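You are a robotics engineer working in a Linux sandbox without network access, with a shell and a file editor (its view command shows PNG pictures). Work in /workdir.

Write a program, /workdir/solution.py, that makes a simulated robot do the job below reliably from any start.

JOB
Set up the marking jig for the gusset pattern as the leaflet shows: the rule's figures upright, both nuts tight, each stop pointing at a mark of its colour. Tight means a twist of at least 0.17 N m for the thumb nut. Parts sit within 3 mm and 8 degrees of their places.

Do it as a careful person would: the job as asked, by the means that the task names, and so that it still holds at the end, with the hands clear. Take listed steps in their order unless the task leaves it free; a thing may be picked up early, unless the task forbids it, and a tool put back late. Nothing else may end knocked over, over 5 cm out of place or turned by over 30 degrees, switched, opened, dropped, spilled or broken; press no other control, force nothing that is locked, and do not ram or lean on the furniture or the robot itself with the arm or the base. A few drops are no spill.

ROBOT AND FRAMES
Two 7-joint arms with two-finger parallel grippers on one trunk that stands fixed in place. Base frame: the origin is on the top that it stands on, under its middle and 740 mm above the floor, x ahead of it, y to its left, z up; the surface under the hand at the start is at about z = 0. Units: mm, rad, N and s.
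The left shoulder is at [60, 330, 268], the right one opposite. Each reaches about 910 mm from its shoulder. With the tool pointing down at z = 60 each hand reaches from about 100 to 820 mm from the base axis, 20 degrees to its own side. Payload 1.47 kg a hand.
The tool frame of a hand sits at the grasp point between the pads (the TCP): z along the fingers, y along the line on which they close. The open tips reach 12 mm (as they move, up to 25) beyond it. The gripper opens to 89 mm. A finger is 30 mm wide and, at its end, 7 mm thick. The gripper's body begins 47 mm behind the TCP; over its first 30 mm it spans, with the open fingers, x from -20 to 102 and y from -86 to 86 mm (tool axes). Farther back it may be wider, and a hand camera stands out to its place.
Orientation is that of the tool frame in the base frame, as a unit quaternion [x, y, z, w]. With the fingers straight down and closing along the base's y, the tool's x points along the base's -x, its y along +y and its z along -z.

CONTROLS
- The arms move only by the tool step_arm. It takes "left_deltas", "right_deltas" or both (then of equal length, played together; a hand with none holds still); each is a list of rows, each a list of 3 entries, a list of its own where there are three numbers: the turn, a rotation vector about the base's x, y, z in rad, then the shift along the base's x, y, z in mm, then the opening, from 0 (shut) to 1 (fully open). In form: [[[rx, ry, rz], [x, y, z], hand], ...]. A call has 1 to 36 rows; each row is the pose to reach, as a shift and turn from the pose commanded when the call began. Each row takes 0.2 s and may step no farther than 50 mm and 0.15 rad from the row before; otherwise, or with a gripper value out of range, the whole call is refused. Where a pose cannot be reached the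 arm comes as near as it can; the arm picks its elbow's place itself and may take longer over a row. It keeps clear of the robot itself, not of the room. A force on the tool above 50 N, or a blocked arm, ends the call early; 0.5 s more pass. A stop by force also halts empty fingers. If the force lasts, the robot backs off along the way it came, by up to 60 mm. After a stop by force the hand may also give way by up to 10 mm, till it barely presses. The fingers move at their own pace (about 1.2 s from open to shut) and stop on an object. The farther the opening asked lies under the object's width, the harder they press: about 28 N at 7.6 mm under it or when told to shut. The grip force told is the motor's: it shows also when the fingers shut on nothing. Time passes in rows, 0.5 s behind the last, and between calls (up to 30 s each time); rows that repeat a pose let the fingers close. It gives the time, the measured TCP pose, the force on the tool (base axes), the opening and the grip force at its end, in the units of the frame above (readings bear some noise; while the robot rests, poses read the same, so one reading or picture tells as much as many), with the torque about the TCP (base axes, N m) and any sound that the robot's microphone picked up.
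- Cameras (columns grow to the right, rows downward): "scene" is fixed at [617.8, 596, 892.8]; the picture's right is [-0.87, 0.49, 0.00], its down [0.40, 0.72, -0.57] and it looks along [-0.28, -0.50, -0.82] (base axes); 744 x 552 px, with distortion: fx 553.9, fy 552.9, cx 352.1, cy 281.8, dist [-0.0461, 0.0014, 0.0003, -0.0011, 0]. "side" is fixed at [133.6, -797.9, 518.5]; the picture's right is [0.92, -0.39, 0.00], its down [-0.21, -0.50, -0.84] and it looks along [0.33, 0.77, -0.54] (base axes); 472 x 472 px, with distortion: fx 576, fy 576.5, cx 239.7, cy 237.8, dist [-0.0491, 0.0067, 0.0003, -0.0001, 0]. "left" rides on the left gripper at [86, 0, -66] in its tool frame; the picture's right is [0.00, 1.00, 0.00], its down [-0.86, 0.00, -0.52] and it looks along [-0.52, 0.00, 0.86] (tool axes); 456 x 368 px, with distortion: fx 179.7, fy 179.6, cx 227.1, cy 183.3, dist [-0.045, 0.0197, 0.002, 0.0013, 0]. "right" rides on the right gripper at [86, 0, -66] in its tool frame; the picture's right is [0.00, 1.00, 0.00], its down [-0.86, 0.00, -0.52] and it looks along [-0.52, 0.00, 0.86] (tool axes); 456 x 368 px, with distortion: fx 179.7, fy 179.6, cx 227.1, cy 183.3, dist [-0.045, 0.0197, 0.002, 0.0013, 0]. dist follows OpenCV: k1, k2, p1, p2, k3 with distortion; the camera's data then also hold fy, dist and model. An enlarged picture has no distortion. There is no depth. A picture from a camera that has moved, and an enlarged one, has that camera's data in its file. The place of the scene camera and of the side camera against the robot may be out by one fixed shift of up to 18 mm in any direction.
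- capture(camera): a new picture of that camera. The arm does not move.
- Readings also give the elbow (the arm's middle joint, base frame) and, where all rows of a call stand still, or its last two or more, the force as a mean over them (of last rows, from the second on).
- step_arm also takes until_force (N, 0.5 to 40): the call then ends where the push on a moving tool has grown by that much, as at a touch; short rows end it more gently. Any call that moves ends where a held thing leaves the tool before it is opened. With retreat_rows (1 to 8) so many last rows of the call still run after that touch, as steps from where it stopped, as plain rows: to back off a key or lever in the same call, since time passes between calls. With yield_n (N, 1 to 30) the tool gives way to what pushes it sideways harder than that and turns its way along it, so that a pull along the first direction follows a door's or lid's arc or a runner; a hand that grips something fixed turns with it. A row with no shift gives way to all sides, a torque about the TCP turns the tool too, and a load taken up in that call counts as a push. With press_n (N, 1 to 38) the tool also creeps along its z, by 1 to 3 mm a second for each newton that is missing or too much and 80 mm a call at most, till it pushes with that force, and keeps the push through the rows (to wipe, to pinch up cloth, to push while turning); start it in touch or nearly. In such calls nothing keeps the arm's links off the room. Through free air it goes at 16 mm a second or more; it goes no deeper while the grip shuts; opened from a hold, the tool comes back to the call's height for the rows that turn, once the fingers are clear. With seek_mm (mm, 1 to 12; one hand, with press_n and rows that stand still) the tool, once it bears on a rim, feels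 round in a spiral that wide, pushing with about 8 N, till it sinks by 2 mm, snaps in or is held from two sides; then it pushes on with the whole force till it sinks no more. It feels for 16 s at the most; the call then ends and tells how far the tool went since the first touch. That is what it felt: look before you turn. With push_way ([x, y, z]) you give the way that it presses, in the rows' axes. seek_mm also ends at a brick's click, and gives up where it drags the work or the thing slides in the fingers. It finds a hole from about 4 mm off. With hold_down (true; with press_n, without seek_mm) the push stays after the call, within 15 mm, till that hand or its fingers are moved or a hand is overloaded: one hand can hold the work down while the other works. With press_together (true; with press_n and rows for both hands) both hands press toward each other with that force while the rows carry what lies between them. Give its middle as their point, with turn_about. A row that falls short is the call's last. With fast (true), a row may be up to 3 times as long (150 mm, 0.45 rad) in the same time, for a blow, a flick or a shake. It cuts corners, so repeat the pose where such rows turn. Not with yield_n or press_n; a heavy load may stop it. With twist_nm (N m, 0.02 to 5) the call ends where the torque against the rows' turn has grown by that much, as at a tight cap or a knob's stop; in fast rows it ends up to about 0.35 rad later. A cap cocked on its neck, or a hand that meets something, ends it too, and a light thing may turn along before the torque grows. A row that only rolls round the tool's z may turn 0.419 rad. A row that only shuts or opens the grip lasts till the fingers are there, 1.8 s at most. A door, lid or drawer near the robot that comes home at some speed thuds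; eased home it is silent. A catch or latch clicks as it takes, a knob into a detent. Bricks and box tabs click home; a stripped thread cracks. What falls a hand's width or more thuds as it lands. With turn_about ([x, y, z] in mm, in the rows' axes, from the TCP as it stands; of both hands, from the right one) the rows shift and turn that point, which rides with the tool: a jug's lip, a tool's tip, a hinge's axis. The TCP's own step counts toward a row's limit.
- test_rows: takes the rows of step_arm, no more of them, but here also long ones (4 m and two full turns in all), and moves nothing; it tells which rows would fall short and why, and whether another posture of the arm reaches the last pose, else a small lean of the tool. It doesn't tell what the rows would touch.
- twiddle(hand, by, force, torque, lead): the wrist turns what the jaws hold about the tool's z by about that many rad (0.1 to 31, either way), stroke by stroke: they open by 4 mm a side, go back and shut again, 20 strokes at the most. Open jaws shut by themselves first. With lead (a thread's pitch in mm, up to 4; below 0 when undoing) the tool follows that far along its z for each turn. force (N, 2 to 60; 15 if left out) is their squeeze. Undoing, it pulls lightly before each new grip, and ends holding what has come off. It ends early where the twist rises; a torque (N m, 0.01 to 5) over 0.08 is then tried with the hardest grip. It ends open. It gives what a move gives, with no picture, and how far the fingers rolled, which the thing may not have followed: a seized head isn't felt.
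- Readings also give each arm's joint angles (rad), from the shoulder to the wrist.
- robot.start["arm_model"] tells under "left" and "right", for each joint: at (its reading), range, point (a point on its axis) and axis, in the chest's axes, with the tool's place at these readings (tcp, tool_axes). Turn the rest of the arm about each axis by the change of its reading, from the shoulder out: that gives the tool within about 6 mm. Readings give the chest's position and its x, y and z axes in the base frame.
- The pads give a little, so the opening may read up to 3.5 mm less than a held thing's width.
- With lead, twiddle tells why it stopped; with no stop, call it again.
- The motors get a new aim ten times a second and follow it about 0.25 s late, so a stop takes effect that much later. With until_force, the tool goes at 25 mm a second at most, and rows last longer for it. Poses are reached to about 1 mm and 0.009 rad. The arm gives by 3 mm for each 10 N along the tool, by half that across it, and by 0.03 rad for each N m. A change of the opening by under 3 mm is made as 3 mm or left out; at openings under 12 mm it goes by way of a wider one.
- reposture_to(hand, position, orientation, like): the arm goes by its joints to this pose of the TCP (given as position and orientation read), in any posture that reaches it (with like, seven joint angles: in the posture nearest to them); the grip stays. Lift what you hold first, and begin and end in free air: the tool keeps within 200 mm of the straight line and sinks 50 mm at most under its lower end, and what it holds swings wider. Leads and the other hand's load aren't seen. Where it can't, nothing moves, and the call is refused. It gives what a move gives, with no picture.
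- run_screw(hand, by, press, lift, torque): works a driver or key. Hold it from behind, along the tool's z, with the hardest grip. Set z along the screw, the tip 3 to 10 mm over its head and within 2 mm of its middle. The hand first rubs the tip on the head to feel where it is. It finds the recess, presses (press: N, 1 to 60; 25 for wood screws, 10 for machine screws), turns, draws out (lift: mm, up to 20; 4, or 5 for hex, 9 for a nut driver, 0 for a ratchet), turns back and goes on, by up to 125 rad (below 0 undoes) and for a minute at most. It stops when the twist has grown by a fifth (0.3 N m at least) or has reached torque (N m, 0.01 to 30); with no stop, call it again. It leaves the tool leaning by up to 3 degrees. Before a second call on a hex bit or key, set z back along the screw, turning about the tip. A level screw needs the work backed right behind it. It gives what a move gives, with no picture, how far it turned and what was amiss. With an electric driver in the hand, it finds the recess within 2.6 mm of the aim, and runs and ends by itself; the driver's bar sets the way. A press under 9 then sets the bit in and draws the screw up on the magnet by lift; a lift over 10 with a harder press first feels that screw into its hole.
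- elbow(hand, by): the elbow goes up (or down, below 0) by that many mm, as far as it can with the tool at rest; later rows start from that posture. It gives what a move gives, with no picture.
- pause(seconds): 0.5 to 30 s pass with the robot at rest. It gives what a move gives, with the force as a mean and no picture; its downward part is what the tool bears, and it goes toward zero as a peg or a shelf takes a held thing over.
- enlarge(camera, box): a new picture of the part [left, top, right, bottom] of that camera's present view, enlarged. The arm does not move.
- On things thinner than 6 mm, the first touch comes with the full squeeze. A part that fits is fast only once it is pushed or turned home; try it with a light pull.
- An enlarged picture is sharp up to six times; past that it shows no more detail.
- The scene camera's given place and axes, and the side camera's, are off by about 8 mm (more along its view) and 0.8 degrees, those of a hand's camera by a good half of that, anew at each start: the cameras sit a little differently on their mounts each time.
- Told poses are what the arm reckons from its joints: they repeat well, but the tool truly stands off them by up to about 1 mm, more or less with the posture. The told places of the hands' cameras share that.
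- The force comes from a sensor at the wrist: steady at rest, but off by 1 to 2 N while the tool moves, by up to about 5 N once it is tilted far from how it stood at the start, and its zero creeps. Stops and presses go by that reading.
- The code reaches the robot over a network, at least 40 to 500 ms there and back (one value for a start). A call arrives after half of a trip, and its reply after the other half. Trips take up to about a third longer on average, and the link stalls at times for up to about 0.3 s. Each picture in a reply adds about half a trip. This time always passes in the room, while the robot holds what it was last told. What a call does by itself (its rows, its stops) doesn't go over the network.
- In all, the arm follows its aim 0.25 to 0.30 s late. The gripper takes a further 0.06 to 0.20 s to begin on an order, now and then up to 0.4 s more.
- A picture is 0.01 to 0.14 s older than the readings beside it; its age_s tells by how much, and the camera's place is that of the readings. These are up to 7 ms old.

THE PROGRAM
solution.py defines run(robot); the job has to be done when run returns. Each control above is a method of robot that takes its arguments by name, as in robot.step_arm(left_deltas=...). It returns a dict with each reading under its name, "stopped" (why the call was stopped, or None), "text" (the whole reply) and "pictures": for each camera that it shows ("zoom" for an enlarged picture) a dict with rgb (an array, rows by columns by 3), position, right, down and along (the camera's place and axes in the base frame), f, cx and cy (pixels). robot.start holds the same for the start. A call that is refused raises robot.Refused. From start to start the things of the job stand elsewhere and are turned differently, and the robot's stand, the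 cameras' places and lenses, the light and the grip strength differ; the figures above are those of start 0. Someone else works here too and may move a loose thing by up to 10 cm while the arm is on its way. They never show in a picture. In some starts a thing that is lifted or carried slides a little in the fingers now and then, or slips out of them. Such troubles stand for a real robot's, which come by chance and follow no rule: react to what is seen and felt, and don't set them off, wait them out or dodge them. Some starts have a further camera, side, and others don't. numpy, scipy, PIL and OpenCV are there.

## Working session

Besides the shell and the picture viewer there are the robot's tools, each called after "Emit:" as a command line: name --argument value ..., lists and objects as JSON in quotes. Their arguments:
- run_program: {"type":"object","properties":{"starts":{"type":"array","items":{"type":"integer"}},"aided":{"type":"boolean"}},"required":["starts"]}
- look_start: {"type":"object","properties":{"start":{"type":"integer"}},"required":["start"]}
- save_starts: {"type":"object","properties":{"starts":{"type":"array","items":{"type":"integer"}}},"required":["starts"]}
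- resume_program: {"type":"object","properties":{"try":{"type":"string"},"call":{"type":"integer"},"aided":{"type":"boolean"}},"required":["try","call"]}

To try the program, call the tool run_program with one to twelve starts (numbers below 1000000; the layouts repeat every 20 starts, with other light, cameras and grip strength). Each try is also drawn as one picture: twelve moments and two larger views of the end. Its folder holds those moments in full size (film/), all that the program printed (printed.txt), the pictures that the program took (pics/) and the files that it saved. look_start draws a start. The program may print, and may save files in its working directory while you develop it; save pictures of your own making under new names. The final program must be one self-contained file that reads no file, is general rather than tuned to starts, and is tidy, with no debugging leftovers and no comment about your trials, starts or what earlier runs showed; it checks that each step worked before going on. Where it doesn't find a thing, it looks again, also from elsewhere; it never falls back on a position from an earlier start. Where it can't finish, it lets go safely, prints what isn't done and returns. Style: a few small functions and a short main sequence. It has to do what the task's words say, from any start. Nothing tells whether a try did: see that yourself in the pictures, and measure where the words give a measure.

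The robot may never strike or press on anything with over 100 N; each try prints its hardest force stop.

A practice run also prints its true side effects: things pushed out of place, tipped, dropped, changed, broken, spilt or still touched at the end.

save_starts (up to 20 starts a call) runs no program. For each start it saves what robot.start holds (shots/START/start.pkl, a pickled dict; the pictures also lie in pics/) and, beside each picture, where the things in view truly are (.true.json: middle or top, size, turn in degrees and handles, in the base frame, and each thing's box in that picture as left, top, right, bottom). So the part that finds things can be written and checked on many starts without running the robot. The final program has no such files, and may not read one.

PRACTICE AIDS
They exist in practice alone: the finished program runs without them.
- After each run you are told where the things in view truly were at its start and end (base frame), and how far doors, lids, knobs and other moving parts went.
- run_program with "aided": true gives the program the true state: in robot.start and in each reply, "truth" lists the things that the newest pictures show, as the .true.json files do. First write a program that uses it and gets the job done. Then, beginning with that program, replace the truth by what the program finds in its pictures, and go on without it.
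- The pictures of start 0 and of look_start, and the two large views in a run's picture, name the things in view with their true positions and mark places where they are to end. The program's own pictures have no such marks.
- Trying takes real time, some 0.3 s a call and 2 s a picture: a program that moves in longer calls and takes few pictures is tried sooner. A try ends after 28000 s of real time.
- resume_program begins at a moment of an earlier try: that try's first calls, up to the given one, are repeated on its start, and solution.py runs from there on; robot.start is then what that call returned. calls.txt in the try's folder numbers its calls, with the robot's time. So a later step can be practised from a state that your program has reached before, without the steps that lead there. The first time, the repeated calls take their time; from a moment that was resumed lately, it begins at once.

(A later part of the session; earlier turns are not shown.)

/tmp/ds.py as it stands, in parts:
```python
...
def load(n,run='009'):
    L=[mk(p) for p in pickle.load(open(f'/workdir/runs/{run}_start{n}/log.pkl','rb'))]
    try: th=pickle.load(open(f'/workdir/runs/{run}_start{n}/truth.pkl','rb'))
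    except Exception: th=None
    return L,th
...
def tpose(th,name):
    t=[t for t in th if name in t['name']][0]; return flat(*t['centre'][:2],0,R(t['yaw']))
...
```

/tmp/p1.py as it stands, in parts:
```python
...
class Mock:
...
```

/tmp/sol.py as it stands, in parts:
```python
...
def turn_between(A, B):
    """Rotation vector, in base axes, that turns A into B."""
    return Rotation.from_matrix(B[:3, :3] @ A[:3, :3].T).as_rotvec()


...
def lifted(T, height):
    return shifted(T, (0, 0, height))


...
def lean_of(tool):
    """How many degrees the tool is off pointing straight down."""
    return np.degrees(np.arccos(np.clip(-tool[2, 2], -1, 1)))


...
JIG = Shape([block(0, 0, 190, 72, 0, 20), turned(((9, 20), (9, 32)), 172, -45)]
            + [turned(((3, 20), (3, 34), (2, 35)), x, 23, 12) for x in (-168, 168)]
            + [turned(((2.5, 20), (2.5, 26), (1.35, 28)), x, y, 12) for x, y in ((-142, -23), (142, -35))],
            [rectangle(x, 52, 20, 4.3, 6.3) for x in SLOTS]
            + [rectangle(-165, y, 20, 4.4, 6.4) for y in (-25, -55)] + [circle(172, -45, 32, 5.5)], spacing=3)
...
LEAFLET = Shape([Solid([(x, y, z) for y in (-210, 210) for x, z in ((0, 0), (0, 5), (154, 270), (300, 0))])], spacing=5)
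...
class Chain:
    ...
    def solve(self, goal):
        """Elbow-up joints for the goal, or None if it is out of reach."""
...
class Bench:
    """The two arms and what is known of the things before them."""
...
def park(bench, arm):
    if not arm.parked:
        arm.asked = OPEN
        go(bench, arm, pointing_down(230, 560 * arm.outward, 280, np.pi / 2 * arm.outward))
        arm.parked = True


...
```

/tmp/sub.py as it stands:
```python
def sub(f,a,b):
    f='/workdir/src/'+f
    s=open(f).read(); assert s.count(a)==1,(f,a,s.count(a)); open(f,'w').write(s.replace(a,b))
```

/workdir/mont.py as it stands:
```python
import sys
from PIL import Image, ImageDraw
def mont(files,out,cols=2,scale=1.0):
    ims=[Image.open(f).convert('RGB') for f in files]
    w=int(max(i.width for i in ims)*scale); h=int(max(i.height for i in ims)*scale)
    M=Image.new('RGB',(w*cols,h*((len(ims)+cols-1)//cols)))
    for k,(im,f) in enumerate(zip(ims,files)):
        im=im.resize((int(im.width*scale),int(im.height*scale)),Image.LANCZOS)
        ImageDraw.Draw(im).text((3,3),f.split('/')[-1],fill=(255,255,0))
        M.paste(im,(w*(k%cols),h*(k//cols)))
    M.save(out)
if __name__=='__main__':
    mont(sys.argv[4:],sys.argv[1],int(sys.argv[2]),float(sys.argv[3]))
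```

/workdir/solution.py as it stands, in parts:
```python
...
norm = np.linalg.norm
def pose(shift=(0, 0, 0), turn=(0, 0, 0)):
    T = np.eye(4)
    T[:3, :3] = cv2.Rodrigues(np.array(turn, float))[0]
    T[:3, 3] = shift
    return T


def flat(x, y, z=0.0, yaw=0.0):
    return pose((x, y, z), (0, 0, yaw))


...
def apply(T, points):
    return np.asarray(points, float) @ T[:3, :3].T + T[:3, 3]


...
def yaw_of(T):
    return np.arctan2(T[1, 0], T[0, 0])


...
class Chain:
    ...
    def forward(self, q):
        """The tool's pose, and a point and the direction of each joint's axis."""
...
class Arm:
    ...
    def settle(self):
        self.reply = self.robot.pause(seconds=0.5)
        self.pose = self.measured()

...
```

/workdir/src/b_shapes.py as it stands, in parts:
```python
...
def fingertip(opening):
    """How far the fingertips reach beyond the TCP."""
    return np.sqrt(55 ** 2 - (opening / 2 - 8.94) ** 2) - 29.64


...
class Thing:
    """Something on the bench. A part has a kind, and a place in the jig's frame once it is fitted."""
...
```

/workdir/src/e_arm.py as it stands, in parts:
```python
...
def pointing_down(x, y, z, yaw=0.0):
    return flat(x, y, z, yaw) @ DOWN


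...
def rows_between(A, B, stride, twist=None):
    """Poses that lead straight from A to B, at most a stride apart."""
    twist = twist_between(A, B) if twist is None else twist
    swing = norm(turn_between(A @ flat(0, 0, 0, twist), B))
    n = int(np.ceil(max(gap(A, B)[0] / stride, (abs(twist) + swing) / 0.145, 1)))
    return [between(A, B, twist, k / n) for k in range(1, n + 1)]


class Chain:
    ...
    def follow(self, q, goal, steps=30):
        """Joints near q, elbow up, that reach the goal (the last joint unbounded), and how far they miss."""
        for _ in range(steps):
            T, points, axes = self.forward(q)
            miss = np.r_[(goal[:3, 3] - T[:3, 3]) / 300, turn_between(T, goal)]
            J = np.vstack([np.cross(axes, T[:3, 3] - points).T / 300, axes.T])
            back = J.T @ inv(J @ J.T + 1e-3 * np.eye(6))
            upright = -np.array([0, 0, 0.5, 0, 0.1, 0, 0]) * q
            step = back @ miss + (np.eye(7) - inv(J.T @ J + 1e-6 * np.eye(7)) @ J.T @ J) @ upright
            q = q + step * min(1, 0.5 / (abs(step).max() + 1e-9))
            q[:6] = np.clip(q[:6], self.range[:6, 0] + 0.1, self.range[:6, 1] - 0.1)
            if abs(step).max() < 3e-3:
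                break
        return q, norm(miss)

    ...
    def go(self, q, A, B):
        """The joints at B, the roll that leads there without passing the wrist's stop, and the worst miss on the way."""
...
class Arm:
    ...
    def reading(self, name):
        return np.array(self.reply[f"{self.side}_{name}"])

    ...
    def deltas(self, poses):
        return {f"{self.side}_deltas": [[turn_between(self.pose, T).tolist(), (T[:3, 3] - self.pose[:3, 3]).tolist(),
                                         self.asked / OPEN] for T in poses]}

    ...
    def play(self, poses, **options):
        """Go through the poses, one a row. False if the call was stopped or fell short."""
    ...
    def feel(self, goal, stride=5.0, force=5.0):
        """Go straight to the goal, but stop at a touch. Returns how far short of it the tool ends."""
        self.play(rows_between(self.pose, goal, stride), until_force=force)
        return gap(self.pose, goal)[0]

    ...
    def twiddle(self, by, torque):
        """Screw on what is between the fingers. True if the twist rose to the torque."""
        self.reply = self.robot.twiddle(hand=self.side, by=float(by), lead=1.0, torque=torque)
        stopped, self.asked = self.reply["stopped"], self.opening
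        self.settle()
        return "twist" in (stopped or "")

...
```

```bash
cd /workdir; cat > /tmp/p2.py <<'EOF'
exec(open('/tmp/ds.py').read())
import json,glob
for n in range(20):
    th={}
    for f in glob.glob(f'/workdir/shots/{n}/pics/*.true.json'):
        d=json.load(open(f)); d=d if isinstance(d,list) else d.get('things',d)
        for t in d: th[t['name']+str(np.round(t['centre'],-1))]=t
    th=list(th.values())
    J=tpose(th,'marking jig'); out=[]
    for nm,p in (('nutA',(-168,23,0)),('nutB',(168,23,0)),('fence',(-165,-40,0)),('cup',(172,-45,0))):
        P=apply(J,p); out.append(f"{nm} ({P[0]:.0f},{P[1]:.0f}) L{norm(P[:2]-(60,330)):.0f} R{norm(P[:2]-(60,-330)):.0f}")
    print(n,J[:2,3],round(np.degrees(yaw_of(J))),' | '.join(out),[(t['name'].split()[-1][:2],round(t['tilt'])) for t in th if t.get('tilt',0)>60])
EOF
python /tmp/p2.py; grep -n twiddle -A8 runs/010*/solution.py | head -60; cat runs/010*/printed.txt | head -60 | cut -c1-250
```

```text
0 [400.  20.] -90 nutA (423,188) L390 R633 | nutB (423,-148) L600 R406 | fence (360,185) L333 R596 | cup (355,-152) L565 R345 [('st', 90)]
1 [336.  23.] 24 nutA (173,-24) L372 R326 | nutB (480,112) L473 R610 | fence (202,-81) L434 R287 | cup (511,52) L530 R591 [('st', 90)]
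2 [332. 148.] 155 nutA (475,56) L497 R567 | nutB (170,198) L172 R539 | fence (498,115) L489 R624 | cup (195,261) L152 R607 [('fe', 84), ('st', 180), ('nu', 90)]
3 [363. 258.] 2 nutA (194,275) L145 R620 | nutB (530,287) L472 R776 | fence (199,212) L183 R560 | cup (536,219) L489 R727 [('st', 90), ('st', 90), ('st', 90), ('st', 90)]
4 [316.  20.] -96 nutA (356,185) L330 R594 | nutB (321,-149) L546 R318 | fence (293,188) L273 R568 | cup (253,-146) L514 R267 [('fe', 90), ('st', 180)]
5 [400.  20.] -90 nutA (423,188) L390 R633 | nutB (423,-148) L600 R406 | fence (360,185) L333 R596 | cup (355,-152) L565 R345 [('st', 90), ('st', 180)]
6 [328.  36.] -157 nutA (492,80) L499 R596 | nutB (182,-51) L400 R305 | fence (464,137) L448 R618 | cup (152,10) L333 R352 [('st', 90)]
7 [ 329. -157.] 169 nutA (490,-212) L691 R446 | nutB (160,-148) L488 R208 | fence (499,-149) L650 R474 | cup (169,-80) L424 R273 [('st', 180), ('st', 90)]
8 [329.  70.] -120 nutA (433,204) L394 R651 | nutB (265,-87) L465 R318 | fence (377,233) L331 R646 | cup (204,-56) L412 R309 [('st', 180)]
9 [333.  16.] 33 nutA (180,-56) L404 R299 | nutB (461,127) L450 R608 | fence (216,-107) L465 R272 | cup (502,72) L512 R597 []
10 [277. 141.] 166 nutA (434,78) L451 R554 | nutB (108,159) L177 R492 | fence (447,140) L431 R609 | cup (121,226) L120 R560 [('st', 180)]
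11 [267.  89.] 41 nutA (125,-4) L340 R333 | nutB (379,217) L338 R633 | fence (169,-49) L395 R301 | cup (426,168) L401 R618 [('st', 90), ('st', 180), ('st', 90)]
12 [316.  57.] 180 nutA (484,34) L517 R559 | nutB (148,34) L309 R374 | fence (481,97) L481 R600 | cup (144,102) L243 R440 []
13 [300. 170.] -90 nutA (323,338) L263 R718 | nutB (323,2) L420 R424 | fence (260,335) L200 R694 | cup (255,-2) L385 R382 [('st', 90), ('st', 90)]
14 [334. 176.] 175 nutA (499,138) L479 R642 | nutB (165,168) L193 R509 | fence (502,201) L460 R691 | cup (167,236) L142 R576 [('st', 108)]
15 [350.  70.] -90 nutA (373,238) L326 R649 | nutB (373,-98) L530 R390 | fence (310,235) L267 R618 | cup (305,-102) L497 R335 []
16 [400. 170.] -90 nutA (423,338) L363 R760 | nutB (423,2) L489 R492 | fence (360,335) L300 R730 | cup (355,-2) L444 R441 [('st', 180)]
17 [340. 130.] 141 nutA (456,6) L511 R520 | nutB (195,218) L175 R564 | fence (493,57) L512 R581 | cup (235,273) L184 R628 [('st', 90)]
18 [361.  89.] -177 nutA (530,75) L535 R620 | nutB (194,57) L304 R410 | fence (524,138) L502 R659 | cup (187,125) L241 R472 [('st', 90)]
19 [362. 119.] 54 nutA (245,-3) L381 R375 | nutB (442,268) L387 R710 | fence (297,-38) L438 R376 | cup (500,232) L450 R713 []
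391:        L.reply=robot.twiddle(hand='left',by=by,lead=1.0,torque=tq); say(L,'tw %g'%tq); peek()
392-    save()
True [ 1.6 -0.5 -0.8  2.7  1.  -0.1  0.1]
True [ 1.6 -0.5 -0.8  2.7  1.  -0.1  0.1]
True [ 1.3 -0.4 -0.5  2.7  1.4  0.   1.3]
True [ 1.3 -0.4 -0.5  2.7  1.4  0.   1.3]
True [ 1.5 -0.5 -0.9  2.8  0.2 -0.1 -0.8]
True [ 1.5 -0.5 -0.9  2.8  0.2 -0.1 -0.8]
lower None [423.2 187.8  59.6] w 23.6 F [0.2 0.  0.6] M [0.   0.06 0.01] g 27.8 t 82.8 []
    [([423.0, 188.0, 36.0], -99.0, 0)]
tw 0.2 None [423.  187.9  57.5] w 35.6 F [-0.1  0.   0.2] M [-0.02 -0.01  0.03] g 0.1 t 143.3 ['fingers rolled: 17.104', 'strokes: 6']
    [([423.0, 188.0, 33.0], 0.0, 0)]
tw 0.2 None [423.3 187.9  54. ] w 35.6 F [0.  0.1 0.2] M [-0.03  0.    0.01] g 0.1 t 203.5 ['fingers rolled: 15.882', 'strokes: 6']
    [([423.0, 188.0, 31.0], 169.0, 0)]
tw 0.2 the twist at the wrist rose to the torque asked for [422.8 187.6  53. ] w 36.0 F [-0.2 -0.1  0. ] M [ 0.01 -0.04  0.  ] g 0.0 t 238.4 ['fingers rolled: 4.643', 'strokes: 4']
    [([423.0, 188.0, 30.0], -107.0, 0)]
tw 0.2 the twist at the wrist rose to the torque asked for [422.7 187.3  52.7] w 36.0 F [-0.1  0.1  0. ] M [-0.03 -0.03  0.  ] g 0.0 t 271.2 ['fingers rolled: 2.339', 'strokes: 5']
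    [([423.0, 188.0, 30.0], -110.0, 0)]
tw 0.25 the twist at the wrist rose to the torque asked for [422.9 187.3  52.1] w 35.6 F [0.  0.3 0.1] M [-0.06  0.01  0.01] g 0.0 t 287.5 ['fingers rolled: 0.908', 'strokes: 2']
    [([423.0, 188.0, 30.0], -111.0, 0)]
tw 0.3 None [423.1 187.8  51.7] w 36.0 F [-0.1  0.4  0. ] M [-0.07 -0.02  0.01] g 0.0 t 307.1 ['fingers rolled: 3.002', 'strokes: 2']
    [([423.0, 188.0, 30.0], -112.0, 0)]
tw 0.4 None [422.7 187.7  51.1] w 36.8 F [-0.1  0.1 -0.1] M [-0.05 -0.02  0.01] g 0.2 t 332.6 ['fingers rolled: 3.002', 'strokes: 3']
    [([423.0, 188.0, 30.0], -112.0, 0)]
tw 0.5 None [422.8 187.9  50.4] w 35.6 F [-0.3  0.   0.1] M [-0.02 -0.04  0.02] g 0.1 t 357.4 ['fingers rolled: 3.002', 'strokes: 3']
    [([423.0, 188.0, 30.0], -113.0, 0)]
tw 0.7 None [423.1 188.1  48.9] w 35.6 F [0. 0. 0.] M [-0.01  0.    0.  ] g 0.0 t 381.1 ['fingers rolled: 3.002', 'strokes: 3']
    [([423.0, 188.0, 30.0], -113.0, 0)]
```

```bash
cd /workdir; python mont.py /tmp/m.png 2 1 shots/11/pics/000_scene.png shots/11/pics/000_side.png shots/3/pics/000_scene.png shots/13/pics/000_scene.png 2>&1 | tail -1; ls shots/11/pics
```

```text
000_left.json
000_left.png
000_left.true.json
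000_right.json
000_right.png
000_right.true.json
000_scene.json
000_scene.png
000_scene.true.json
000_side.json
000_side.png
000_side.true.json
```

View /tmp/m.png

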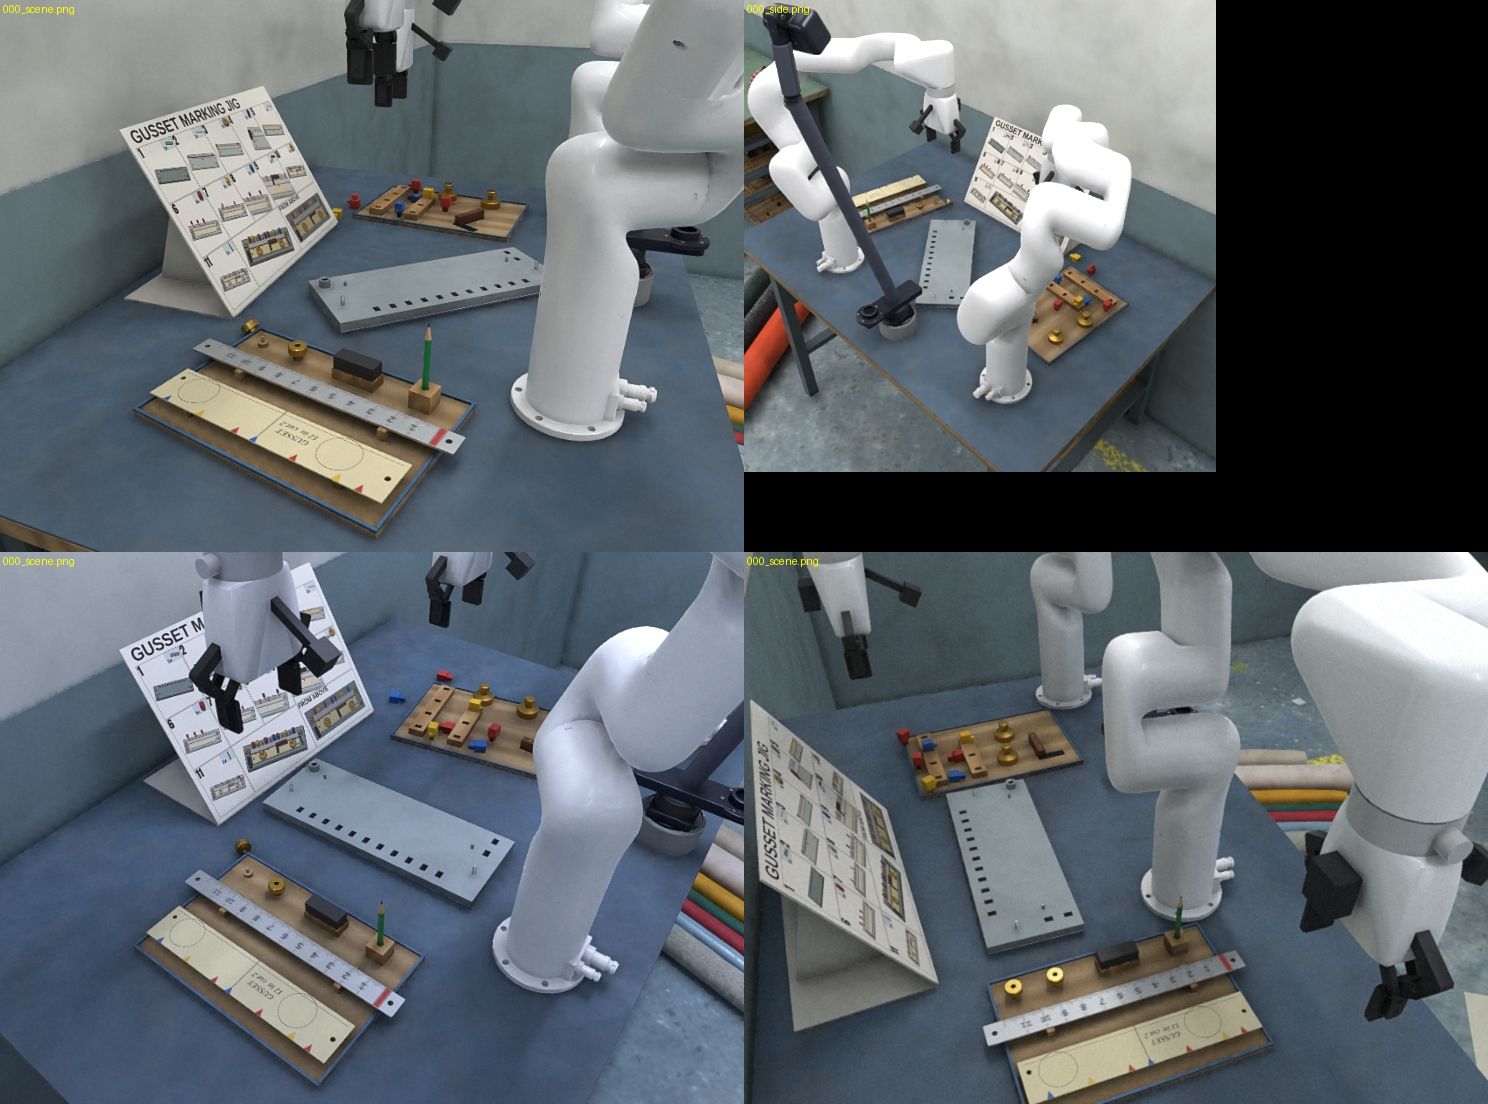

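```bash
cd /workdir; python - <<'EOF'
import sys; sys.path.insert(0,'/tmp')
from sub import sub
sub('e_arm.py','''            upright = -np.array([0, 0, 0.5, 0, 0.1, 0, 0]) * q
''','''            upright = np.r_[np.cross(axes[:3], points[3] - points[:3])[:, 2] / 400, 0, 0, 0, 0]
            upright[2] -= 0.1 * q[2]
''')
EOF
cat src/*.py > solution.py; cat >> solution.py <<'EOF'


def run(robot):
    b = Bench(robot); L, Rr = b.arms
    th = {t["name"]: t for t in robot.start["truth"]}
    J = flat(*th["marking jig"]["centre"][:2], 0, np.radians(th["marking jig"]["yaw"]))
    b.jig = Thing(JIG, J); b.leaflet = Thing(LEAFLET, flat(560, J[1, 3]))
    stud = min((apply(J, (x, 23, 52)) for x in (-168, 168)), key=lambda p: p[0])
    if abs(J[0, 3] - 400) < 1:
        park(b, Rr); L.asked = 36
        n = th["thumb nut"]["centre"]
        go(b, L, pointing_down(n[0], n[1], 150, np.pi))
        L.feel(pointing_down(n[0], n[1], 13 + 5 + fingertip(24), np.pi))
        for by in (1.2, 1.2, 0.6, 0.6, 2.0, 2.0, 2.8):
            q0, t0 = L.reading("joint angles")[6], L.reply["time_s"]
            L.twiddle(by, 0.2)
            print(by, round(q0, 2), L.reading("joint angles")[6].round(2), round(L.reply["time_s"] - t0, 1), L.pose[:3, 3].round(1))
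            L.play(rows_between(L.pose, pointing_down(n[0], n[1], 13 + 5 + fingertip(24), np.pi), 10))
        return
    Rr.asked = 36
    for k, (x, y, z) in enumerate(((230, 560, 280), (60, 720, 300), (-80, 680, 320), (30, 620, 480))):
        go(b, L, pointing_down(x, y, z, np.arctan2(y - 330, x - 60) + np.pi))
        if k == 0:
            go(b, Rr, pointing_down(300, 50, 200, np.pi * 1.3))
        print("park", x, y, z, L.reading("joint angles").round(2), L.reading("elbow"))
        out = []
        for yaw in range(0, 360, 30):
            T = pointing_down(*stud, np.radians(yaw))
            A = pointing_down(300, 50, 200, np.radians(yaw))
            q, twist, miss = Rr.chain.go(Rr.reading("joint angles"), Rr.pose, A)
            rows = rows_between(Rr.pose, A, 100, twist)[::-2][::-1] + [lifted(T, 100), lifted(T, 50), T]
            r = robot.test_rows(**Rr.deltas(rows))
            key = "right hand would fall short"
            out.append("ok" if key not in r else "X")
            if key in r and k in (0, 2) and yaw % 90 == 0: print("   ", yaw, len(rows), str(r[key])[:230])
        print(out)
EOF
```

```text
(no output)
```

Emit:
run_program --starts '[0,3,11,10]' --aided true

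```text
start 0: the program ran to its end; ended at 101 s after 24 calls; force stops 0; side effects: none; picture: runs/011_start0/film.png
truly, at the start (base frame, mm): marking jig middle [400.0, 20.0, 18.0], turned -90.0 degrees; gusset pattern middle [425.0, 448.0, 22.0], turned -9.0 degrees; inch rule middle [414.0, 371.0, 23.0], turned -9.0 degrees; end fence middle [385.0, 315.0, 24.0], turned -99.0 degrees; short pencil middle [296.0, 328.0, 61.0], turned -99.0 degrees; try square middle [253.0, -263.0, 17.0], turned -127.0 degrees; brass weight middle [250.0, -348.0, 25.0], turned -103.0 degrees; brass weight middle [347.0, -285.0, 25.0], turned -66.0 degrees; red notch stop middle [413.0, -289.0, 25.0], turned -93.0 degrees; yellow notch stop middle [519.0, -257.0, 23.0], turned -72.0 degrees; red notch stop middle [514.0, -400.0, 21.0], turned 177.0 degrees; blue notch stop middle [416.0, -239.0, 25.0], turned -93.0 degrees; red notch stop middle [489.0, -293.0, 25.0], turned -93.0 degrees; yellow notch stop middle [441.0, -369.0, 15.0], turned 145.0 degrees; blue notch stop middle [524.0, -343.0, 23.0], turned 143.0 degrees; thumb nut middle [474.0, 301.0, 20.0], turned -99.0 degrees
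truly, at the end (base frame, mm): marking jig middle [400.0, 20.0, 18.0], turned -90.0 degrees; gusset pattern middle [425.0, 448.0, 22.0], turned -9.0 degrees; inch rule middle [413.0, 371.0, 23.0], turned -9.0 degrees; end fence middle [385.0, 315.0, 24.0], turned -99.0 degrees; short pencil middle [296.0, 328.0, 61.0], turned -99.0 degrees; try square middle [253.0, -263.0, 17.0], turned -127.0 degrees; brass weight middle [250.0, -348.0, 25.0], turned -103.0 degrees; brass weight middle [347.0, -285.0, 25.0], turned -66.0 degrees; red notch stop middle [413.0, -289.0, 25.0], turned -93.0 degrees; yellow notch stop middle [519.0, -257.0, 23.0], turned -72.0 degrees; red notch stop middle [514.0, -400.0, 21.0], turned 177.0 degrees; blue notch stop middle [416.0, -239.0, 25.0], turned -93.0 degrees; red notch stop middle [489.0, -293.0, 25.0], turned -93.0 degrees; yellow notch stop middle [441.0, -369.0, 15.0], turned 145.0 degrees; blue notch stop middle [524.0, -343.0, 23.0], turned 143.0 degrees; thumb nut middle [473.0, 301.0, 20.0], turned 27.0 degrees
1.2 -0.02 -1.15 9.2 [473.7 301.3  43.1]
1.2 0.02 -1.14 9.1 [473.6 301.2  42.9]
0.6 0.02 -0.56 7.8 [474.2 300.1  43.4]
0.6 0.02 -0.57 7.8 [474.  301.2  43.1]
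2.0 0.04 -1.91 9.8 [473.3 300.9  42.9]
2.0 0.04 -1.91 9.7 [473.5 301.3  43.4]
2.8 0.06 -2.67 10.1 [473.6 301.2  43.1]

start 3: the program ran to its end; ended at 24 s after 53 calls; force stops 0; side effects: none; picture: runs/011_start3/film.png
truly, at the start (base frame, mm): marking jig middle [363.0, 258.0, 18.0], turned 2.0 degrees; gusset pattern middle [337.0, 600.0, 22.0], turned 0.0 degrees; inch rule middle [336.0, 522.0, 23.0], turned 0.0 degrees; end fence middle [316.0, 462.0, 24.0], turned -90.0 degrees; short pencil middle [226.0, 462.0, 61.0], turned -90.0 degrees; try square middle [248.0, -90.0, 17.0], turned 0.0 degrees; brass weight middle [418.0, -167.0, 25.0], turned 116.0 degrees; brass weight middle [325.0, -177.0, 25.0], turned 9.0 degrees; red notch stop middle [337.0, -51.0, 23.0], turned 180.0 degrees; yellow notch stop middle [429.0, 12.0, 23.0], turned -162.0 degrees; red notch stop middle [529.0, -209.0, 8.0], turned 6.0 degrees; blue notch stop middle [349.0, -16.0, 15.0], turned 4.0 degrees; red notch stop middle [424.0, -35.0, 15.0], turned -15.0 degrees; yellow notch stop middle [402.0, -109.0, 25.0], turned -80.0 degrees; blue notch stop middle [564.0, -78.0, 8.0], turned 67.0 degrees; thumb nut middle [406.0, 461.0, 20.0], turned -90.0 degrees
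truly, at the end (base frame, mm): marking jig middle [363.0, 258.0, 18.0], turned 2.0 degrees; gusset pattern middle [337.0, 600.0, 22.0], turned 0.0 degrees; inch rule middle [336.0, 522.0, 23.0], turned 0.0 degrees; end fence middle [316.0, 462.0, 24.0], turned -90.0 degrees; short pencil middle [226.0, 462.0, 61.0], turned -90.0 degrees; try square middle [248.0, -90.0, 17.0], turned 0.0 degrees; brass weight middle [418.0, -167.0, 25.0], turned 116.0 degrees; brass weight middle [325.0, -177.0, 25.0], turned 9.0 degrees; red notch stop middle [337.0, -51.0, 23.0], turned 180.0 degrees; yellow notch stop middle [429.0, 12.0, 23.0], turned -162.0 degrees; red notch stop middle [529.0, -209.0, 8.0], turned 6.0 degrees; blue notch stop middle [349.0, -16.0, 15.0], turned 4.0 degrees; red notch stop middle [424.0, -35.0, 15.0], turned -15.0 degrees; yellow notch stop middle [402.0, -109.0, 25.0], turned -80.0 degrees; blue notch stop middle [564.0, -78.0, 8.0], turned 67.0 degrees; thumb nut middle [406.0, 461.0, 20.0], turned -90.0 degrees
park 230 560 280 [-0.27 -0.79 -0.48  2.46 -0.34  1.41  0.36] [-115.1  306.9  508.2]
    0 11 row 9, 10, 11 (row 9: the arm would meet the other arm; short by 86.0 mm and 0.0 rad; no clear posture reaches the last pose from here; it does with the tool turned by [0.192, 0.192, 0.0] rad about the base axes)
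['X', 'X', 'X', 'ok', 'ok', 'ok', 'ok', 'ok', 'ok', 'ok', 'ok', 'X']
park 60 720 300 [-0.46 -0.55 -0.88  2.13 -0.42  1.39  0.38] [-69.1 311.  536. ]
['X', 'X', 'X', 'X', 'X', 'X', 'X', 'X', 'ok', 'X', 'X', 'X']
park -80 680 320 [-0.72 -0.68 -0.9   2.1  -0.51  1.52  0.48] [-86.1 256.1 517. ]
    0 11 row 9, 10, 11 (row 9: the arm would meet the other arm; short by 84.0 mm and 0.0 rad; no clear posture reaches the last pose from here; it does with the tool turned by [0.192, 0.192, 0.0] rad about the base axes)
    90 12 row 10, 11, 12 (row 10: the arm would meet the other arm; short by 48.0 mm and 0.0 rad; no clear posture reaches the last pose from here; it does with the tool turned by [-0.192, 0.192, 0.0] rad about the base axes)
    180 7 row 5, 6, 7 (row 5: the arm would meet the other arm; short by 58.0 mm and 0.0 rad; no clear posture reaches the last pose from here; it does with the tool turned by [-0.192, 0.192, 0.0] rad about the base axes)
    270 6 row 4, 5, 6 (row 4: the arm would meet the other arm; short by 51.0 mm and 0.0 rad; no clear posture reaches the last pose from here; it does with the tool turned by [0.0, 0.262, 0.0] rad about the base axes)
['X', 'X', 'X', 'X', 'X', 'X', 'X', 'X', 'X', 'X', 'X', 'X']
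park 30 620 480 [-0.64 -0.65 -0.55  1.73 -0.34  1.96  0.45] [-69.  266.9 529.2]
['X', 'X', 'X', 'X', 'X', 'X', 'X', 'X', 'X', 'X', 'X', 'X']

start 11: the program ran to its end; ended at 28 s after 53 calls; force stops 0; side effects: none; picture: runs/011_start11/film.png
truly, at the start (base frame, mm): marking jig middle [267.0, 89.0, 18.0], turned 41.0 degrees; gusset pattern middle [352.0, 501.0, 22.0], turned -13.0 degrees; inch rule middle [334.0, 425.0, 23.0], turned -13.0 degrees; end fence middle [301.0, 371.0, 24.0], turned -103.0 degrees; short pencil middle [213.0, 392.0, 61.0], turned -103.0 degrees; try square middle [260.0, -218.0, 17.0], turned -123.0 degrees; brass weight middle [248.0, -334.0, 25.0], turned 68.0 degrees; brass weight middle [346.0, -355.0, 25.0], turned -153.0 degrees; red notch stop middle [328.0, -271.0, 23.0], turned -88.0 degrees; yellow notch stop middle [545.0, -173.0, 8.0], turned 88.0 degrees; red notch stop middle [426.0, -370.0, 23.0], turned 91.0 degrees; blue notch stop middle [414.0, -202.0, 23.0], turned 179.0 degrees; red notch stop middle [530.0, -246.0, 16.0], turned -93.0 degrees; yellow notch stop middle [374.0, -306.0, 25.0], turned -95.0 degrees; blue notch stop middle [409.0, -316.0, 15.0], turned -34.0 degrees; thumb nut middle [389.0, 351.0, 20.0], turned -103.0 degrees
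truly, at the end (base frame, mm): marking jig middle [267.0, 89.0, 18.0], turned 41.0 degrees; gusset pattern middle [352.0, 501.0, 22.0], turned -13.0 degrees; inch rule middle [334.0, 425.0, 23.0], turned -13.0 degrees; end fence middle [301.0, 371.0, 24.0], turned -103.0 degrees; short pencil middle [213.0, 392.0, 61.0], turned -103.0 degrees; try square middle [260.0, -218.0, 17.0], turned -123.0 degrees; brass weight middle [248.0, -334.0, 25.0], turned 68.0 degrees; brass weight middle [346.0, -355.0, 25.0], turned -153.0 degrees; red notch stop middle [328.0, -271.0, 23.0], turned -88.0 degrees; yellow notch stop middle [545.0, -173.0, 8.0], turned 88.0 degrees; red notch stop middle [426.0, -370.0, 23.0], turned 91.0 degrees; blue notch stop middle [414.0, -202.0, 23.0], turned 179.0 degrees; red notch stop middle [530.0, -246.0, 16.0], turned -93.0 degrees; yellow notch stop middle [374.0, -306.0, 25.0], turned -95.0 degrees; blue notch stop middle [409.0, -316.0, 15.0], turned -34.0 degrees; thumb nut middle [389.0, 351.0, 20.0], turned -103.0 degrees
park 230 560 280 [-0.47 -0.72 -0.35  2.47 -0.23  1.37  0.24] [-88.1 275.  520.1]
['ok', 'ok', 'ok', 'ok', 'ok', 'ok', 'ok', 'ok', 'ok', 'ok', 'ok', 'ok']
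park 60 720 300 [-0.7  -0.42 -0.72  2.13 -0.29  1.35  0.26] [-26.9 302.  550.9]
['ok', 'ok', 'ok', 'ok', 'ok', 'ok', 'ok', 'ok', 'ok', 'ok', 'ok', 'ok']
park -80 680 320 [-0.91 -0.56 -0.8   2.11 -0.39  1.45  0.37] [-46.1 255.9 536. ]
['ok', 'ok', 'ok', 'ok', 'ok', 'ok', 'ok', 'ok', 'ok', 'ok', 'ok', 'ok']
park 30 620 480 [-0.83 -0.59 -0.47  1.74 -0.27  1.92  0.35] [-40.9 254.  537.1]
['ok', 'ok', 'ok', 'ok', 'ok', 'ok', 'ok', 'ok', 'ok', 'ok', 'ok', 'ok']

start 10: the program ran to its end; ended at 38 s after 53 calls; force stops 0; side effects: none; picture: runs/011_start10/film.png
truly, at the start (base frame, mm): marking jig middle [277.0, 141.0, 18.0], turned 166.0 degrees; gusset pattern middle [351.0, 637.0, 22.0], turned -1.0 degrees; inch rule middle [350.0, 559.0, 23.0], turned -1.0 degrees; end fence middle [180.0, 504.0, 21.0], turned -136.0 degrees; short pencil middle [239.0, 500.0, 61.0], turned -91.0 degrees; try square middle [216.0, -99.0, 17.0], turned -91.0 degrees; brass weight middle [204.0, -181.0, 25.0], turned -60.0 degrees; brass weight middle [364.0, -210.0, 25.0], turned -166.0 degrees; red notch stop middle [279.0, -87.0, 23.0], turned -42.0 degrees; yellow notch stop middle [465.0, -56.0, 23.0], turned -112.0 degrees; red notch stop middle [435.0, -213.0, 25.0], turned -91.0 degrees; blue notch stop middle [397.0, -36.0, 20.0], turned 131.0 degrees; red notch stop middle [412.0, -107.0, 23.0], turned 124.0 degrees; yellow notch stop middle [360.0, -162.0, 25.0], turned -91.0 degrees; blue notch stop middle [507.0, -135.0, 16.0], turned 139.0 degrees; thumb nut middle [418.0, 480.0, 14.0], turned -116.0 degrees
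truly, at the end (base frame, mm): marking jig middle [277.0, 141.0, 18.0], turned 166.0 degrees; gusset pattern middle [351.0, 637.0, 22.0], turned -1.0 degrees; inch rule middle [350.0, 559.0, 23.0], turned -1.0 degrees; end fence middle [180.0, 504.0, 21.0], turned -136.0 degrees; short pencil middle [239.0, 500.0, 61.0], turned -91.0 degrees; try square middle [216.0, -99.0, 17.0], turned -91.0 degrees; brass weight middle [204.0, -181.0, 25.0], turned -60.0 degrees; brass weight middle [364.0, -210.0, 25.0], turned -166.0 degrees; red notch stop middle [279.0, -87.0, 23.0], turned -42.0 degrees; yellow notch stop middle [465.0, -56.0, 23.0], turned -112.0 degrees; red notch stop middle [435.0, -213.0, 25.0], turned -91.0 degrees; blue notch stop middle [397.0, -36.0, 20.0], turned 131.0 degrees; red notch stop middle [412.0, -107.0, 23.0], turned 124.0 degrees; yellow notch stop middle [360.0, -162.0, 25.0], turned -91.0 degrees; blue notch stop middle [507.0, -135.0, 16.0], turned 139.0 degrees; thumb nut middle [418.0, 480.0, 14.0], turned -116.0 degrees
park 230 560 280 [-0.45 -0.73 -0.36  2.47 -0.24  1.37  0.25] [-91.2 277.9 518.9]
    0 11 row 9, 10, 11 (row 9: the arm would meet the other arm; short by 18.0 mm and 0.0 rad; no clear posture reaches the last pose from here; it does with the tool turned by [0.0, 0.262, 0.0] rad about the base axes)
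    90 12 row 10, 11, 12 (row 10: the arm would meet the other arm; short by 28.0 mm and 0.0 rad; no clear posture reaches the last pose from here; it does with the tool turned by [0.0, 0.262, 0.0] rad about the base axes)
    180 7 row 5, 6, 7 (row 5: the arm would meet the other arm; short by 16.0 mm and 0.0 rad; no clear posture reaches the last pose from here; it does with the tool turned by [0.262, 0.0, 0.0] rad about the base axes)
    270 6 row 4, 5, 6 (row 4: the arm would meet the other arm; short by 61.0 mm and 0.0 rad; no clear posture reaches the last pose from here; it does with the tool turned by [0.0, 0.262, 0.0] rad about the base axes)
['X', 'X', 'X', 'X', 'X', 'X', 'X', 'X', 'X', 'X', 'X', 'X']
park 60 720 300 [-0.68 -0.43 -0.74  2.13 -0.29  1.35  0.26] [-29.9 302.9 551.1]
['X', 'X', 'X', 'X', 'X', 'X', 'X', 'X', 'X', 'X', 'X', 'X']
park -80 680 320 [-0.9  -0.57 -0.81  2.11 -0.4   1.46  0.37] [-50.  253.9 534. ]
    0 11 row 9, 10, 11 (row 9: the arm would meet the other arm; short by 14.0 mm and 0.0 rad; no clear posture reaches the last pose from here; it does with the tool turned by [0.0, 0.262, 0.0] rad about the base axes)
    90 12 row 10, 11, 12 (row 10: the arm would meet the other arm; short by 14.0 mm and 0.0 rad; no clear posture reaches the last pose from here; it does with the tool turned by [0.0, 0.262, 0.0] rad about the base axes)
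    180 7 row 5, 6, 7 (row 5: the arm would meet the other arm; short by 23.0 mm and 0.0 rad; no clear posture reaches the last pose from here; it does with the tool turned by [0.262, 0.0, 0.0] rad about the base axes)
    270 6 row 4, 5, 6 (row 4: the arm would meet the other arm; short by 71.0 mm and 0.0 rad; no clear posture reaches the last pose from here; it does with the tool turned by [0.0, 0.262, 0.0] rad about the base axes)
['X', 'X', 'X', 'X', 'X', 'X', 'X', 'X', 'X', 'X', 'X', 'X']
park 30 620 480 [-0.82 -0.59 -0.48  1.74 -0.27  1.93  0.35] [-42.9 256.  537.9]
['X', 'X', 'X', 'X', 'X', 'X', 'X', 'X', 'X', 'X', 'X', 'X']
```

```bash
cd /workdir; cat src/*.py > solution.py; cat >> solution.py <<'EOF'


def run(robot):
    b = Bench(robot); L, Rr = b.arms
    th = {t["name"]: t for t in robot.start["truth"]}
    J = flat(*th["marking jig"]["centre"][:2], 0, np.radians(th["marking jig"]["yaw"]))
    b.jig = Thing(JIG, J); b.leaflet = Thing(LEAFLET, flat(560, J[1, 3]))
    stud = min((apply(J, (x, 23, 52)) for x in (-168, 168)), key=lambda p: p[0])
    cup = apply(J, (172, -45, 100))
    Rr.asked = L.asked = 36
    park(b, Rr); Rr.asked = 36
    go(b, L, pointing_down(330, 250, 200, np.pi))
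    for yaw in (0, 90, 180, 270):
        T = pointing_down(*stud, np.radians(yaw)); A = pointing_down(330, 250, 200, np.radians(yaw))
        rows = rows_between(L.pose, A, 100, L.chain.go(L.reading("joint angles"), L.pose, A)[1])[::-2][::-1] + [lifted(T, 100), T]
        print("left", yaw, str(robot.test_rows(**L.deltas(rows)).get("left hand would fall short"))[:200])
    go(b, L, pointing_down(230, 660, 300, np.radians(235)))
    go(b, Rr, pointing_down(300, 50, 200, np.pi * 1.3))
    for face, j2, j3 in ((55, 0, 0), (90, 0, 0.5), (120, 0, 1.0), (150, 0, 1.5), (180, 0, 2.0), (90, 0.3, 0.3)):
        q = np.array([L.chain.sense * np.radians(face), j2, j3, 1.9, 0, 1.24 - j2, 0])
        T = L.chain.forward(q)[0]
        try:
            L.reply = robot.reposture_to(hand="left", position=T[:3, 3].tolist(), orientation=Rotation.from_matrix(T[:3, :3]).as_quat().tolist(), like=q.tolist())
        except robot.Refused as e:
            print("refused", face, str(e)[:200]); continue
        L.settle()
        print("park", face, T[:3, 3].round(), round(lean_of(T)), L.reading("joint angles").round(2), L.reading("elbow"), L.reply["time_s"])
        for P in (stud, cup):
            out = []
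            for yaw in range(0, 360, 30):
                T = pointing_down(*P, np.radians(yaw))
                A = pointing_down(300, 50, 200, np.radians(yaw))
                q, twist, miss = Rr.chain.go(Rr.reading("joint angles"), Rr.pose, A)
                rows = rows_between(Rr.pose, A, 100, twist)[::-2][::-1] + [lifted(T, 100), lifted(T, 50), T]
                out.append("o" if "right hand would fall short" not in robot.test_rows(**Rr.deltas(rows)) else "X")
            print("   ", "".join(out))
EOF
```

```text
(no output)
```

Emit:
run_program --starts '[3,10]' --aided true

```text
start 3: the program ran to its end; ended at 60 s after 164 calls; force stops 0; side effects: none; picture: runs/012_start3/film.png
truly, at the start (base frame, mm): marking jig middle [363.0, 258.0, 18.0], turned 2.0 degrees; gusset pattern middle [337.0, 600.0, 22.0], turned 0.0 degrees; inch rule middle [336.0, 522.0, 23.0], turned 0.0 degrees; end fence middle [316.0, 462.0, 24.0], turned -90.0 degrees; short pencil middle [226.0, 462.0, 61.0], turned -90.0 degrees; try square middle [248.0, -90.0, 17.0], turned 0.0 degrees; brass weight middle [418.0, -167.0, 25.0], turned 116.0 degrees; brass weight middle [325.0, -177.0, 25.0], turned 9.0 degrees; red notch stop middle [337.0, -51.0, 23.0], turned 180.0 degrees; yellow notch stop middle [429.0, 12.0, 23.0], turned -162.0 degrees; red notch stop middle [529.0, -209.0, 8.0], turned 6.0 degrees; blue notch stop middle [349.0, -16.0, 15.0], turned 4.0 degrees; red notch stop middle [424.0, -35.0, 15.0], turned -15.0 degrees; yellow notch stop middle [402.0, -109.0, 25.0], turned -80.0 degrees; blue notch stop middle [564.0, -78.0, 8.0], turned 67.0 degrees; thumb nut middle [406.0, 461.0, 20.0], turned -90.0 degrees
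truly, at the end (base frame, mm): marking jig middle [363.0, 258.0, 18.0], turned 2.0 degrees; gusset pattern middle [337.0, 600.0, 22.0], turned 0.0 degrees; inch rule middle [336.0, 522.0, 23.0], turned 0.0 degrees; end fence middle [316.0, 462.0, 24.0], turned -90.0 degrees; short pencil middle [226.0, 462.0, 61.0], turned -90.0 degrees; try square middle [248.0, -90.0, 17.0], turned 0.0 degrees; brass weight middle [418.0, -167.0, 25.0], turned 116.0 degrees; brass weight middle [325.0, -177.0, 25.0], turned 9.0 degrees; red notch stop middle [337.0, -51.0, 23.0], turned 180.0 degrees; yellow notch stop middle [429.0, 12.0, 23.0], turned -162.0 degrees; red notch stop middle [529.0, -209.0, 8.0], turned 6.0 degrees; blue notch stop middle [349.0, -16.0, 15.0], turned 4.0 degrees; red notch stop middle [424.0, -35.0, 15.0], turned -15.0 degrees; yellow notch stop middle [402.0, -109.0, 25.0], turned -80.0 degrees; blue notch stop middle [564.0, -78.0, 8.0], turned 67.0 degrees; thumb nut middle [406.0, 461.0, 20.0], turned -90.0 degrees
left 0 row 12, 13 (row 12: the arm would meet the robot's body; short by 18.0 mm and 0.0 rad; no clear posture reaches the last pose from here; it does with the tool turned by [0.0, 0.262, 0.0] rad about the
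left 90 row 8 (row 8: joint 2, 4 at its end (1 is at the shoulder); short by 40.0 mm and 0.0 rad; another posture of the arm reaches the last pose)
left 180 row 3 (row 3: joint 2, 4 at its end (1 is at the shoulder); short by 41.0 mm and 0.0 rad; another posture of the arm reaches the last pose)
left 270 row 8 (row 8: joint 2, 4 at its end (1 is at the shoulder); short by 41.0 mm and 0.0 rad; another posture of the arm reaches the last pose)
park 55 [334. 722. 277.] 0 [-0.85  0.   -0.11  1.9   0.    1.24  0.  ] [ 89.8 372.8 561. ] 22.5
    XXXXXXXXXXXX
    XXXXXXXXXXXX
park 90 [289. 750. 277.] 0 [-0.9   0.   -0.17  1.9   0.    1.24 -0.  ] [ 85.  376.  561.1] 28.3
    XXXXXXXXXXXX
    XXXXXXXXXXXX
park 120 [279. 755. 277.] 0 [-0.91  0.   -0.19  1.9   0.    1.24 -0.  ] [ 83.9 377.  561.1] 34.8
    XXXXXXXXXXXX
    XXXXXXXXXXXX
park 150 [269. 760. 277.] 0 [-0.92  0.   -0.2   1.9   0.    1.24  0.  ] [ 82.8 376.9 561.2] 41.8
    XXXXXXXXXXXX
    XXXXXXXXXXXX
park 180 [259. 765. 277.] 0 [-0.93  0.   -0.21  1.9   0.    1.24  0.  ] [ 82.  378.  560.9] 50.3
    XXXXXXXXXXXX
    XXXXXXXXXXXX
park 90 [222. 842. 154.] 5 [-1.53  0.3   0.25  1.9   0.02  0.95 -0.02] [ 79. 464. 533.] 56.3
    XXXXXXXXXXXX
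    XXXXXXXXXXXX

start 10: the program ran to its end; ended at 94 s after 164 calls; force stops 0; side effects: none; picture: runs/012_start10/film.png
truly, at the start (base frame, mm): marking jig middle [277.0, 141.0, 18.0], turned 166.0 degrees; gusset pattern middle [351.0, 637.0, 22.0], turned -1.0 degrees; inch rule middle [350.0, 559.0, 23.0], turned -1.0 degrees; end fence middle [180.0, 504.0, 21.0], turned -136.0 degrees; short pencil middle [239.0, 500.0, 61.0], turned -91.0 degrees; try square middle [216.0, -99.0, 17.0], turned -91.0 degrees; brass weight middle [204.0, -181.0, 25.0], turned -60.0 degrees; brass weight middle [364.0, -210.0, 25.0], turned -166.0 degrees; red notch stop middle [279.0, -87.0, 23.0], turned -42.0 degrees; yellow notch stop middle [465.0, -56.0, 23.0], turned -112.0 degrees; red notch stop middle [435.0, -213.0, 25.0], turned -91.0 degrees; blue notch stop middle [397.0, -36.0, 20.0], turned 131.0 degrees; red notch stop middle [412.0, -107.0, 23.0], turned 124.0 degrees; yellow notch stop middle [360.0, -162.0, 25.0], turned -91.0 degrees; blue notch stop middle [507.0, -135.0, 16.0], turned 139.0 degrees; thumb nut middle [418.0, 480.0, 14.0], turned -116.0 degrees
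truly, at the end (base frame, mm): marking jig middle [277.0, 141.0, 18.0], turned 166.0 degrees; gusset pattern middle [351.0, 637.0, 22.0], turned -1.0 degrees; inch rule middle [350.0, 559.0, 23.0], turned -1.0 degrees; end fence middle [180.0, 504.0, 21.0], turned -136.0 degrees; short pencil middle [239.0, 500.0, 61.0], turned -91.0 degrees; try square middle [216.0, -99.0, 17.0], turned -91.0 degrees; brass weight middle [204.0, -181.0, 25.0], turned -60.0 degrees; brass weight middle [364.0, -210.0, 25.0], turned -166.0 degrees; red notch stop middle [279.0, -87.0, 23.0], turned -42.0 degrees; yellow notch stop middle [465.0, -56.0, 23.0], turned -112.0 degrees; red notch stop middle [435.0, -213.0, 25.0], turned -91.0 degrees; blue notch stop middle [397.0, -36.0, 20.0], turned 131.0 degrees; red notch stop middle [412.0, -107.0, 23.0], turned 124.0 degrees; yellow notch stop middle [360.0, -162.0, 25.0], turned -91.0 degrees; blue notch stop middle [507.0, -135.0, 16.0], turned 139.0 degrees; thumb nut middle [418.0, 480.0, 14.0], turned -116.0 degrees
left 0 None
left 90 None
left 180 None
left 270 row 8 (row 8: the arm would meet the robot's body; short by 50.0 mm and 0.0 rad; another posture of the arm reaches the last pose)
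park 55 [334. 722. 277.] 0 [-0.87 -0.   -0.08  1.9  -0.    1.24  0.  ] [ 89.8 371.9 561. ] 24.4
    ooooooooXXXo
    XXXXXXXXXXXX
park 90 [289. 750. 277.] 0 [-0.92 -0.   -0.14  1.9  -0.    1.24  0.  ] [ 84.8 376.  561. ] 36.0
    ooooooooXXXo
    XXXXXXXXXXXX
park 120 [279. 755. 277.] 0 [-0.94 -0.   -0.16  1.9  -0.    1.24 -0.  ] [ 84.  375.9 561. ] 48.1
    ooooooooXXXo
    XXXXXXXXXXXX
park 150 [269. 760. 277.] 0 [-0.94 -0.   -0.17  1.9  -0.    1.24  0.  ] [ 83.  376.1 561.1] 60.6
    ooooooooXXXo
    XXXXXXXXXXXX
park 180 [259. 765. 277.] 0 [-0.96 -0.   -0.18  1.9  -0.    1.24  0.  ] [ 81.9 377.2 561.1] 73.6
    ooooooooXXoo
    XXXXXXXXXXXX
park 90 [222. 842. 154.] 5 [-1.52  0.3   0.25  1.9   0.02  0.94 -0.01] [ 78.9 464.  533. ] 85.1
    oooooooooooo
    XXXXXXXXXXXX
```

```bash
cd /workdir; cat > /tmp/p2.py <<'EOF'
exec(open('/tmp/p1.py').read().rsplit("if __name__",1)[0])
from scipy.optimize import least_squares
b=Bench(Mock(3))
for arm in b.arms:
  s=arm.outward; print(arm.chain.sense, arm.chain.axes.round(2).tolist())
  T=pointing_down(290,600*s,280,np.radians(230)*s)
  q0=arm.chain.solve(T); print('up',q0.round(2))
  for face,j2,j3 in((-40,-.7,-1.5),(140,.7,1.5),(-55,-.7,-1.5),(125,.7,1.5)):
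    j1=arm.chain.sense*np.radians(face)*s
    def f(x):
        P=arm.chain.forward(np.r_[j1,x])[0]; return np.r_[(P[:3,3]-T[:3,3])/300,turn_between(P,T)]
    r=least_squares(f,[j2,j3*s,2,-.7*s,1.3,0]); q=np.r_[j1,r.x]; print(face,q.round(2).tolist(),arm.chain.forward(q)[1][3].round(),r.cost.round(5))
EOF
python /tmp/p2.py
```

```text
-1.0 [[0.0, 0.0, -1.0], [-0.53, 0.85, 0.0], [0.32, 0.2, -0.93], [-0.36, 0.93, 0.08], [-0.9, -0.37, 0.22], [-0.38, 0.93, 0.0], [0.0, -0.0, 1.0]]
up [-0.86 -0.42 -0.    2.3   0.    1.26  0.01]
-40 [0.7, -1.17, -0.95, 2.21, -0.87, 1.77, 0.84] [-110.  528.  411.] 0.0
140 [-2.44, 1.17, 2.19, 2.21, -0.87, 1.77, 0.84] [-110.  528.  411.] 0.0
-55 [0.96, -1.48, -0.87, 2.17, -1.05, 2.08, 1.03] [-73. 590. 327.] 0.0
125 [-2.18, -0.89, 0.93, 2.25, 0.67, 1.54, -0.63] [213. 184. 477.] 0.0
1.0 [[0.0, 0.0, 1.0], [-0.69, 0.72, 0.0], [0.04, 0.04, 1.0], [-0.75, 0.66, 0.01], [0.63, 0.72, -0.29], [-0.75, 0.66, 0.0], [0.0, 0.0, -1.0]]
up [-0.86 -0.42 -0.    2.3  -0.    1.26  0.01]
-40 [0.7, -6.27, -1.57, 1.88, -3.13, 5.07, 3.14] [  96. -368.  561.] 0.00267
140 [-2.44, 0.42, -1.26, 4.79, 2.74, 1.77, 0.25] [ -74. -377.  530.] 0.0
-55 [0.96, -6.62, -1.55, 1.85, -3.49, 5.0, 3.52] [  49. -438.  545.] 0.00084
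125 [-2.18, -5.44, -1.14, 4.81, -3.97, 1.96, 0.48] [-113. -494.  446.] 0.0
```

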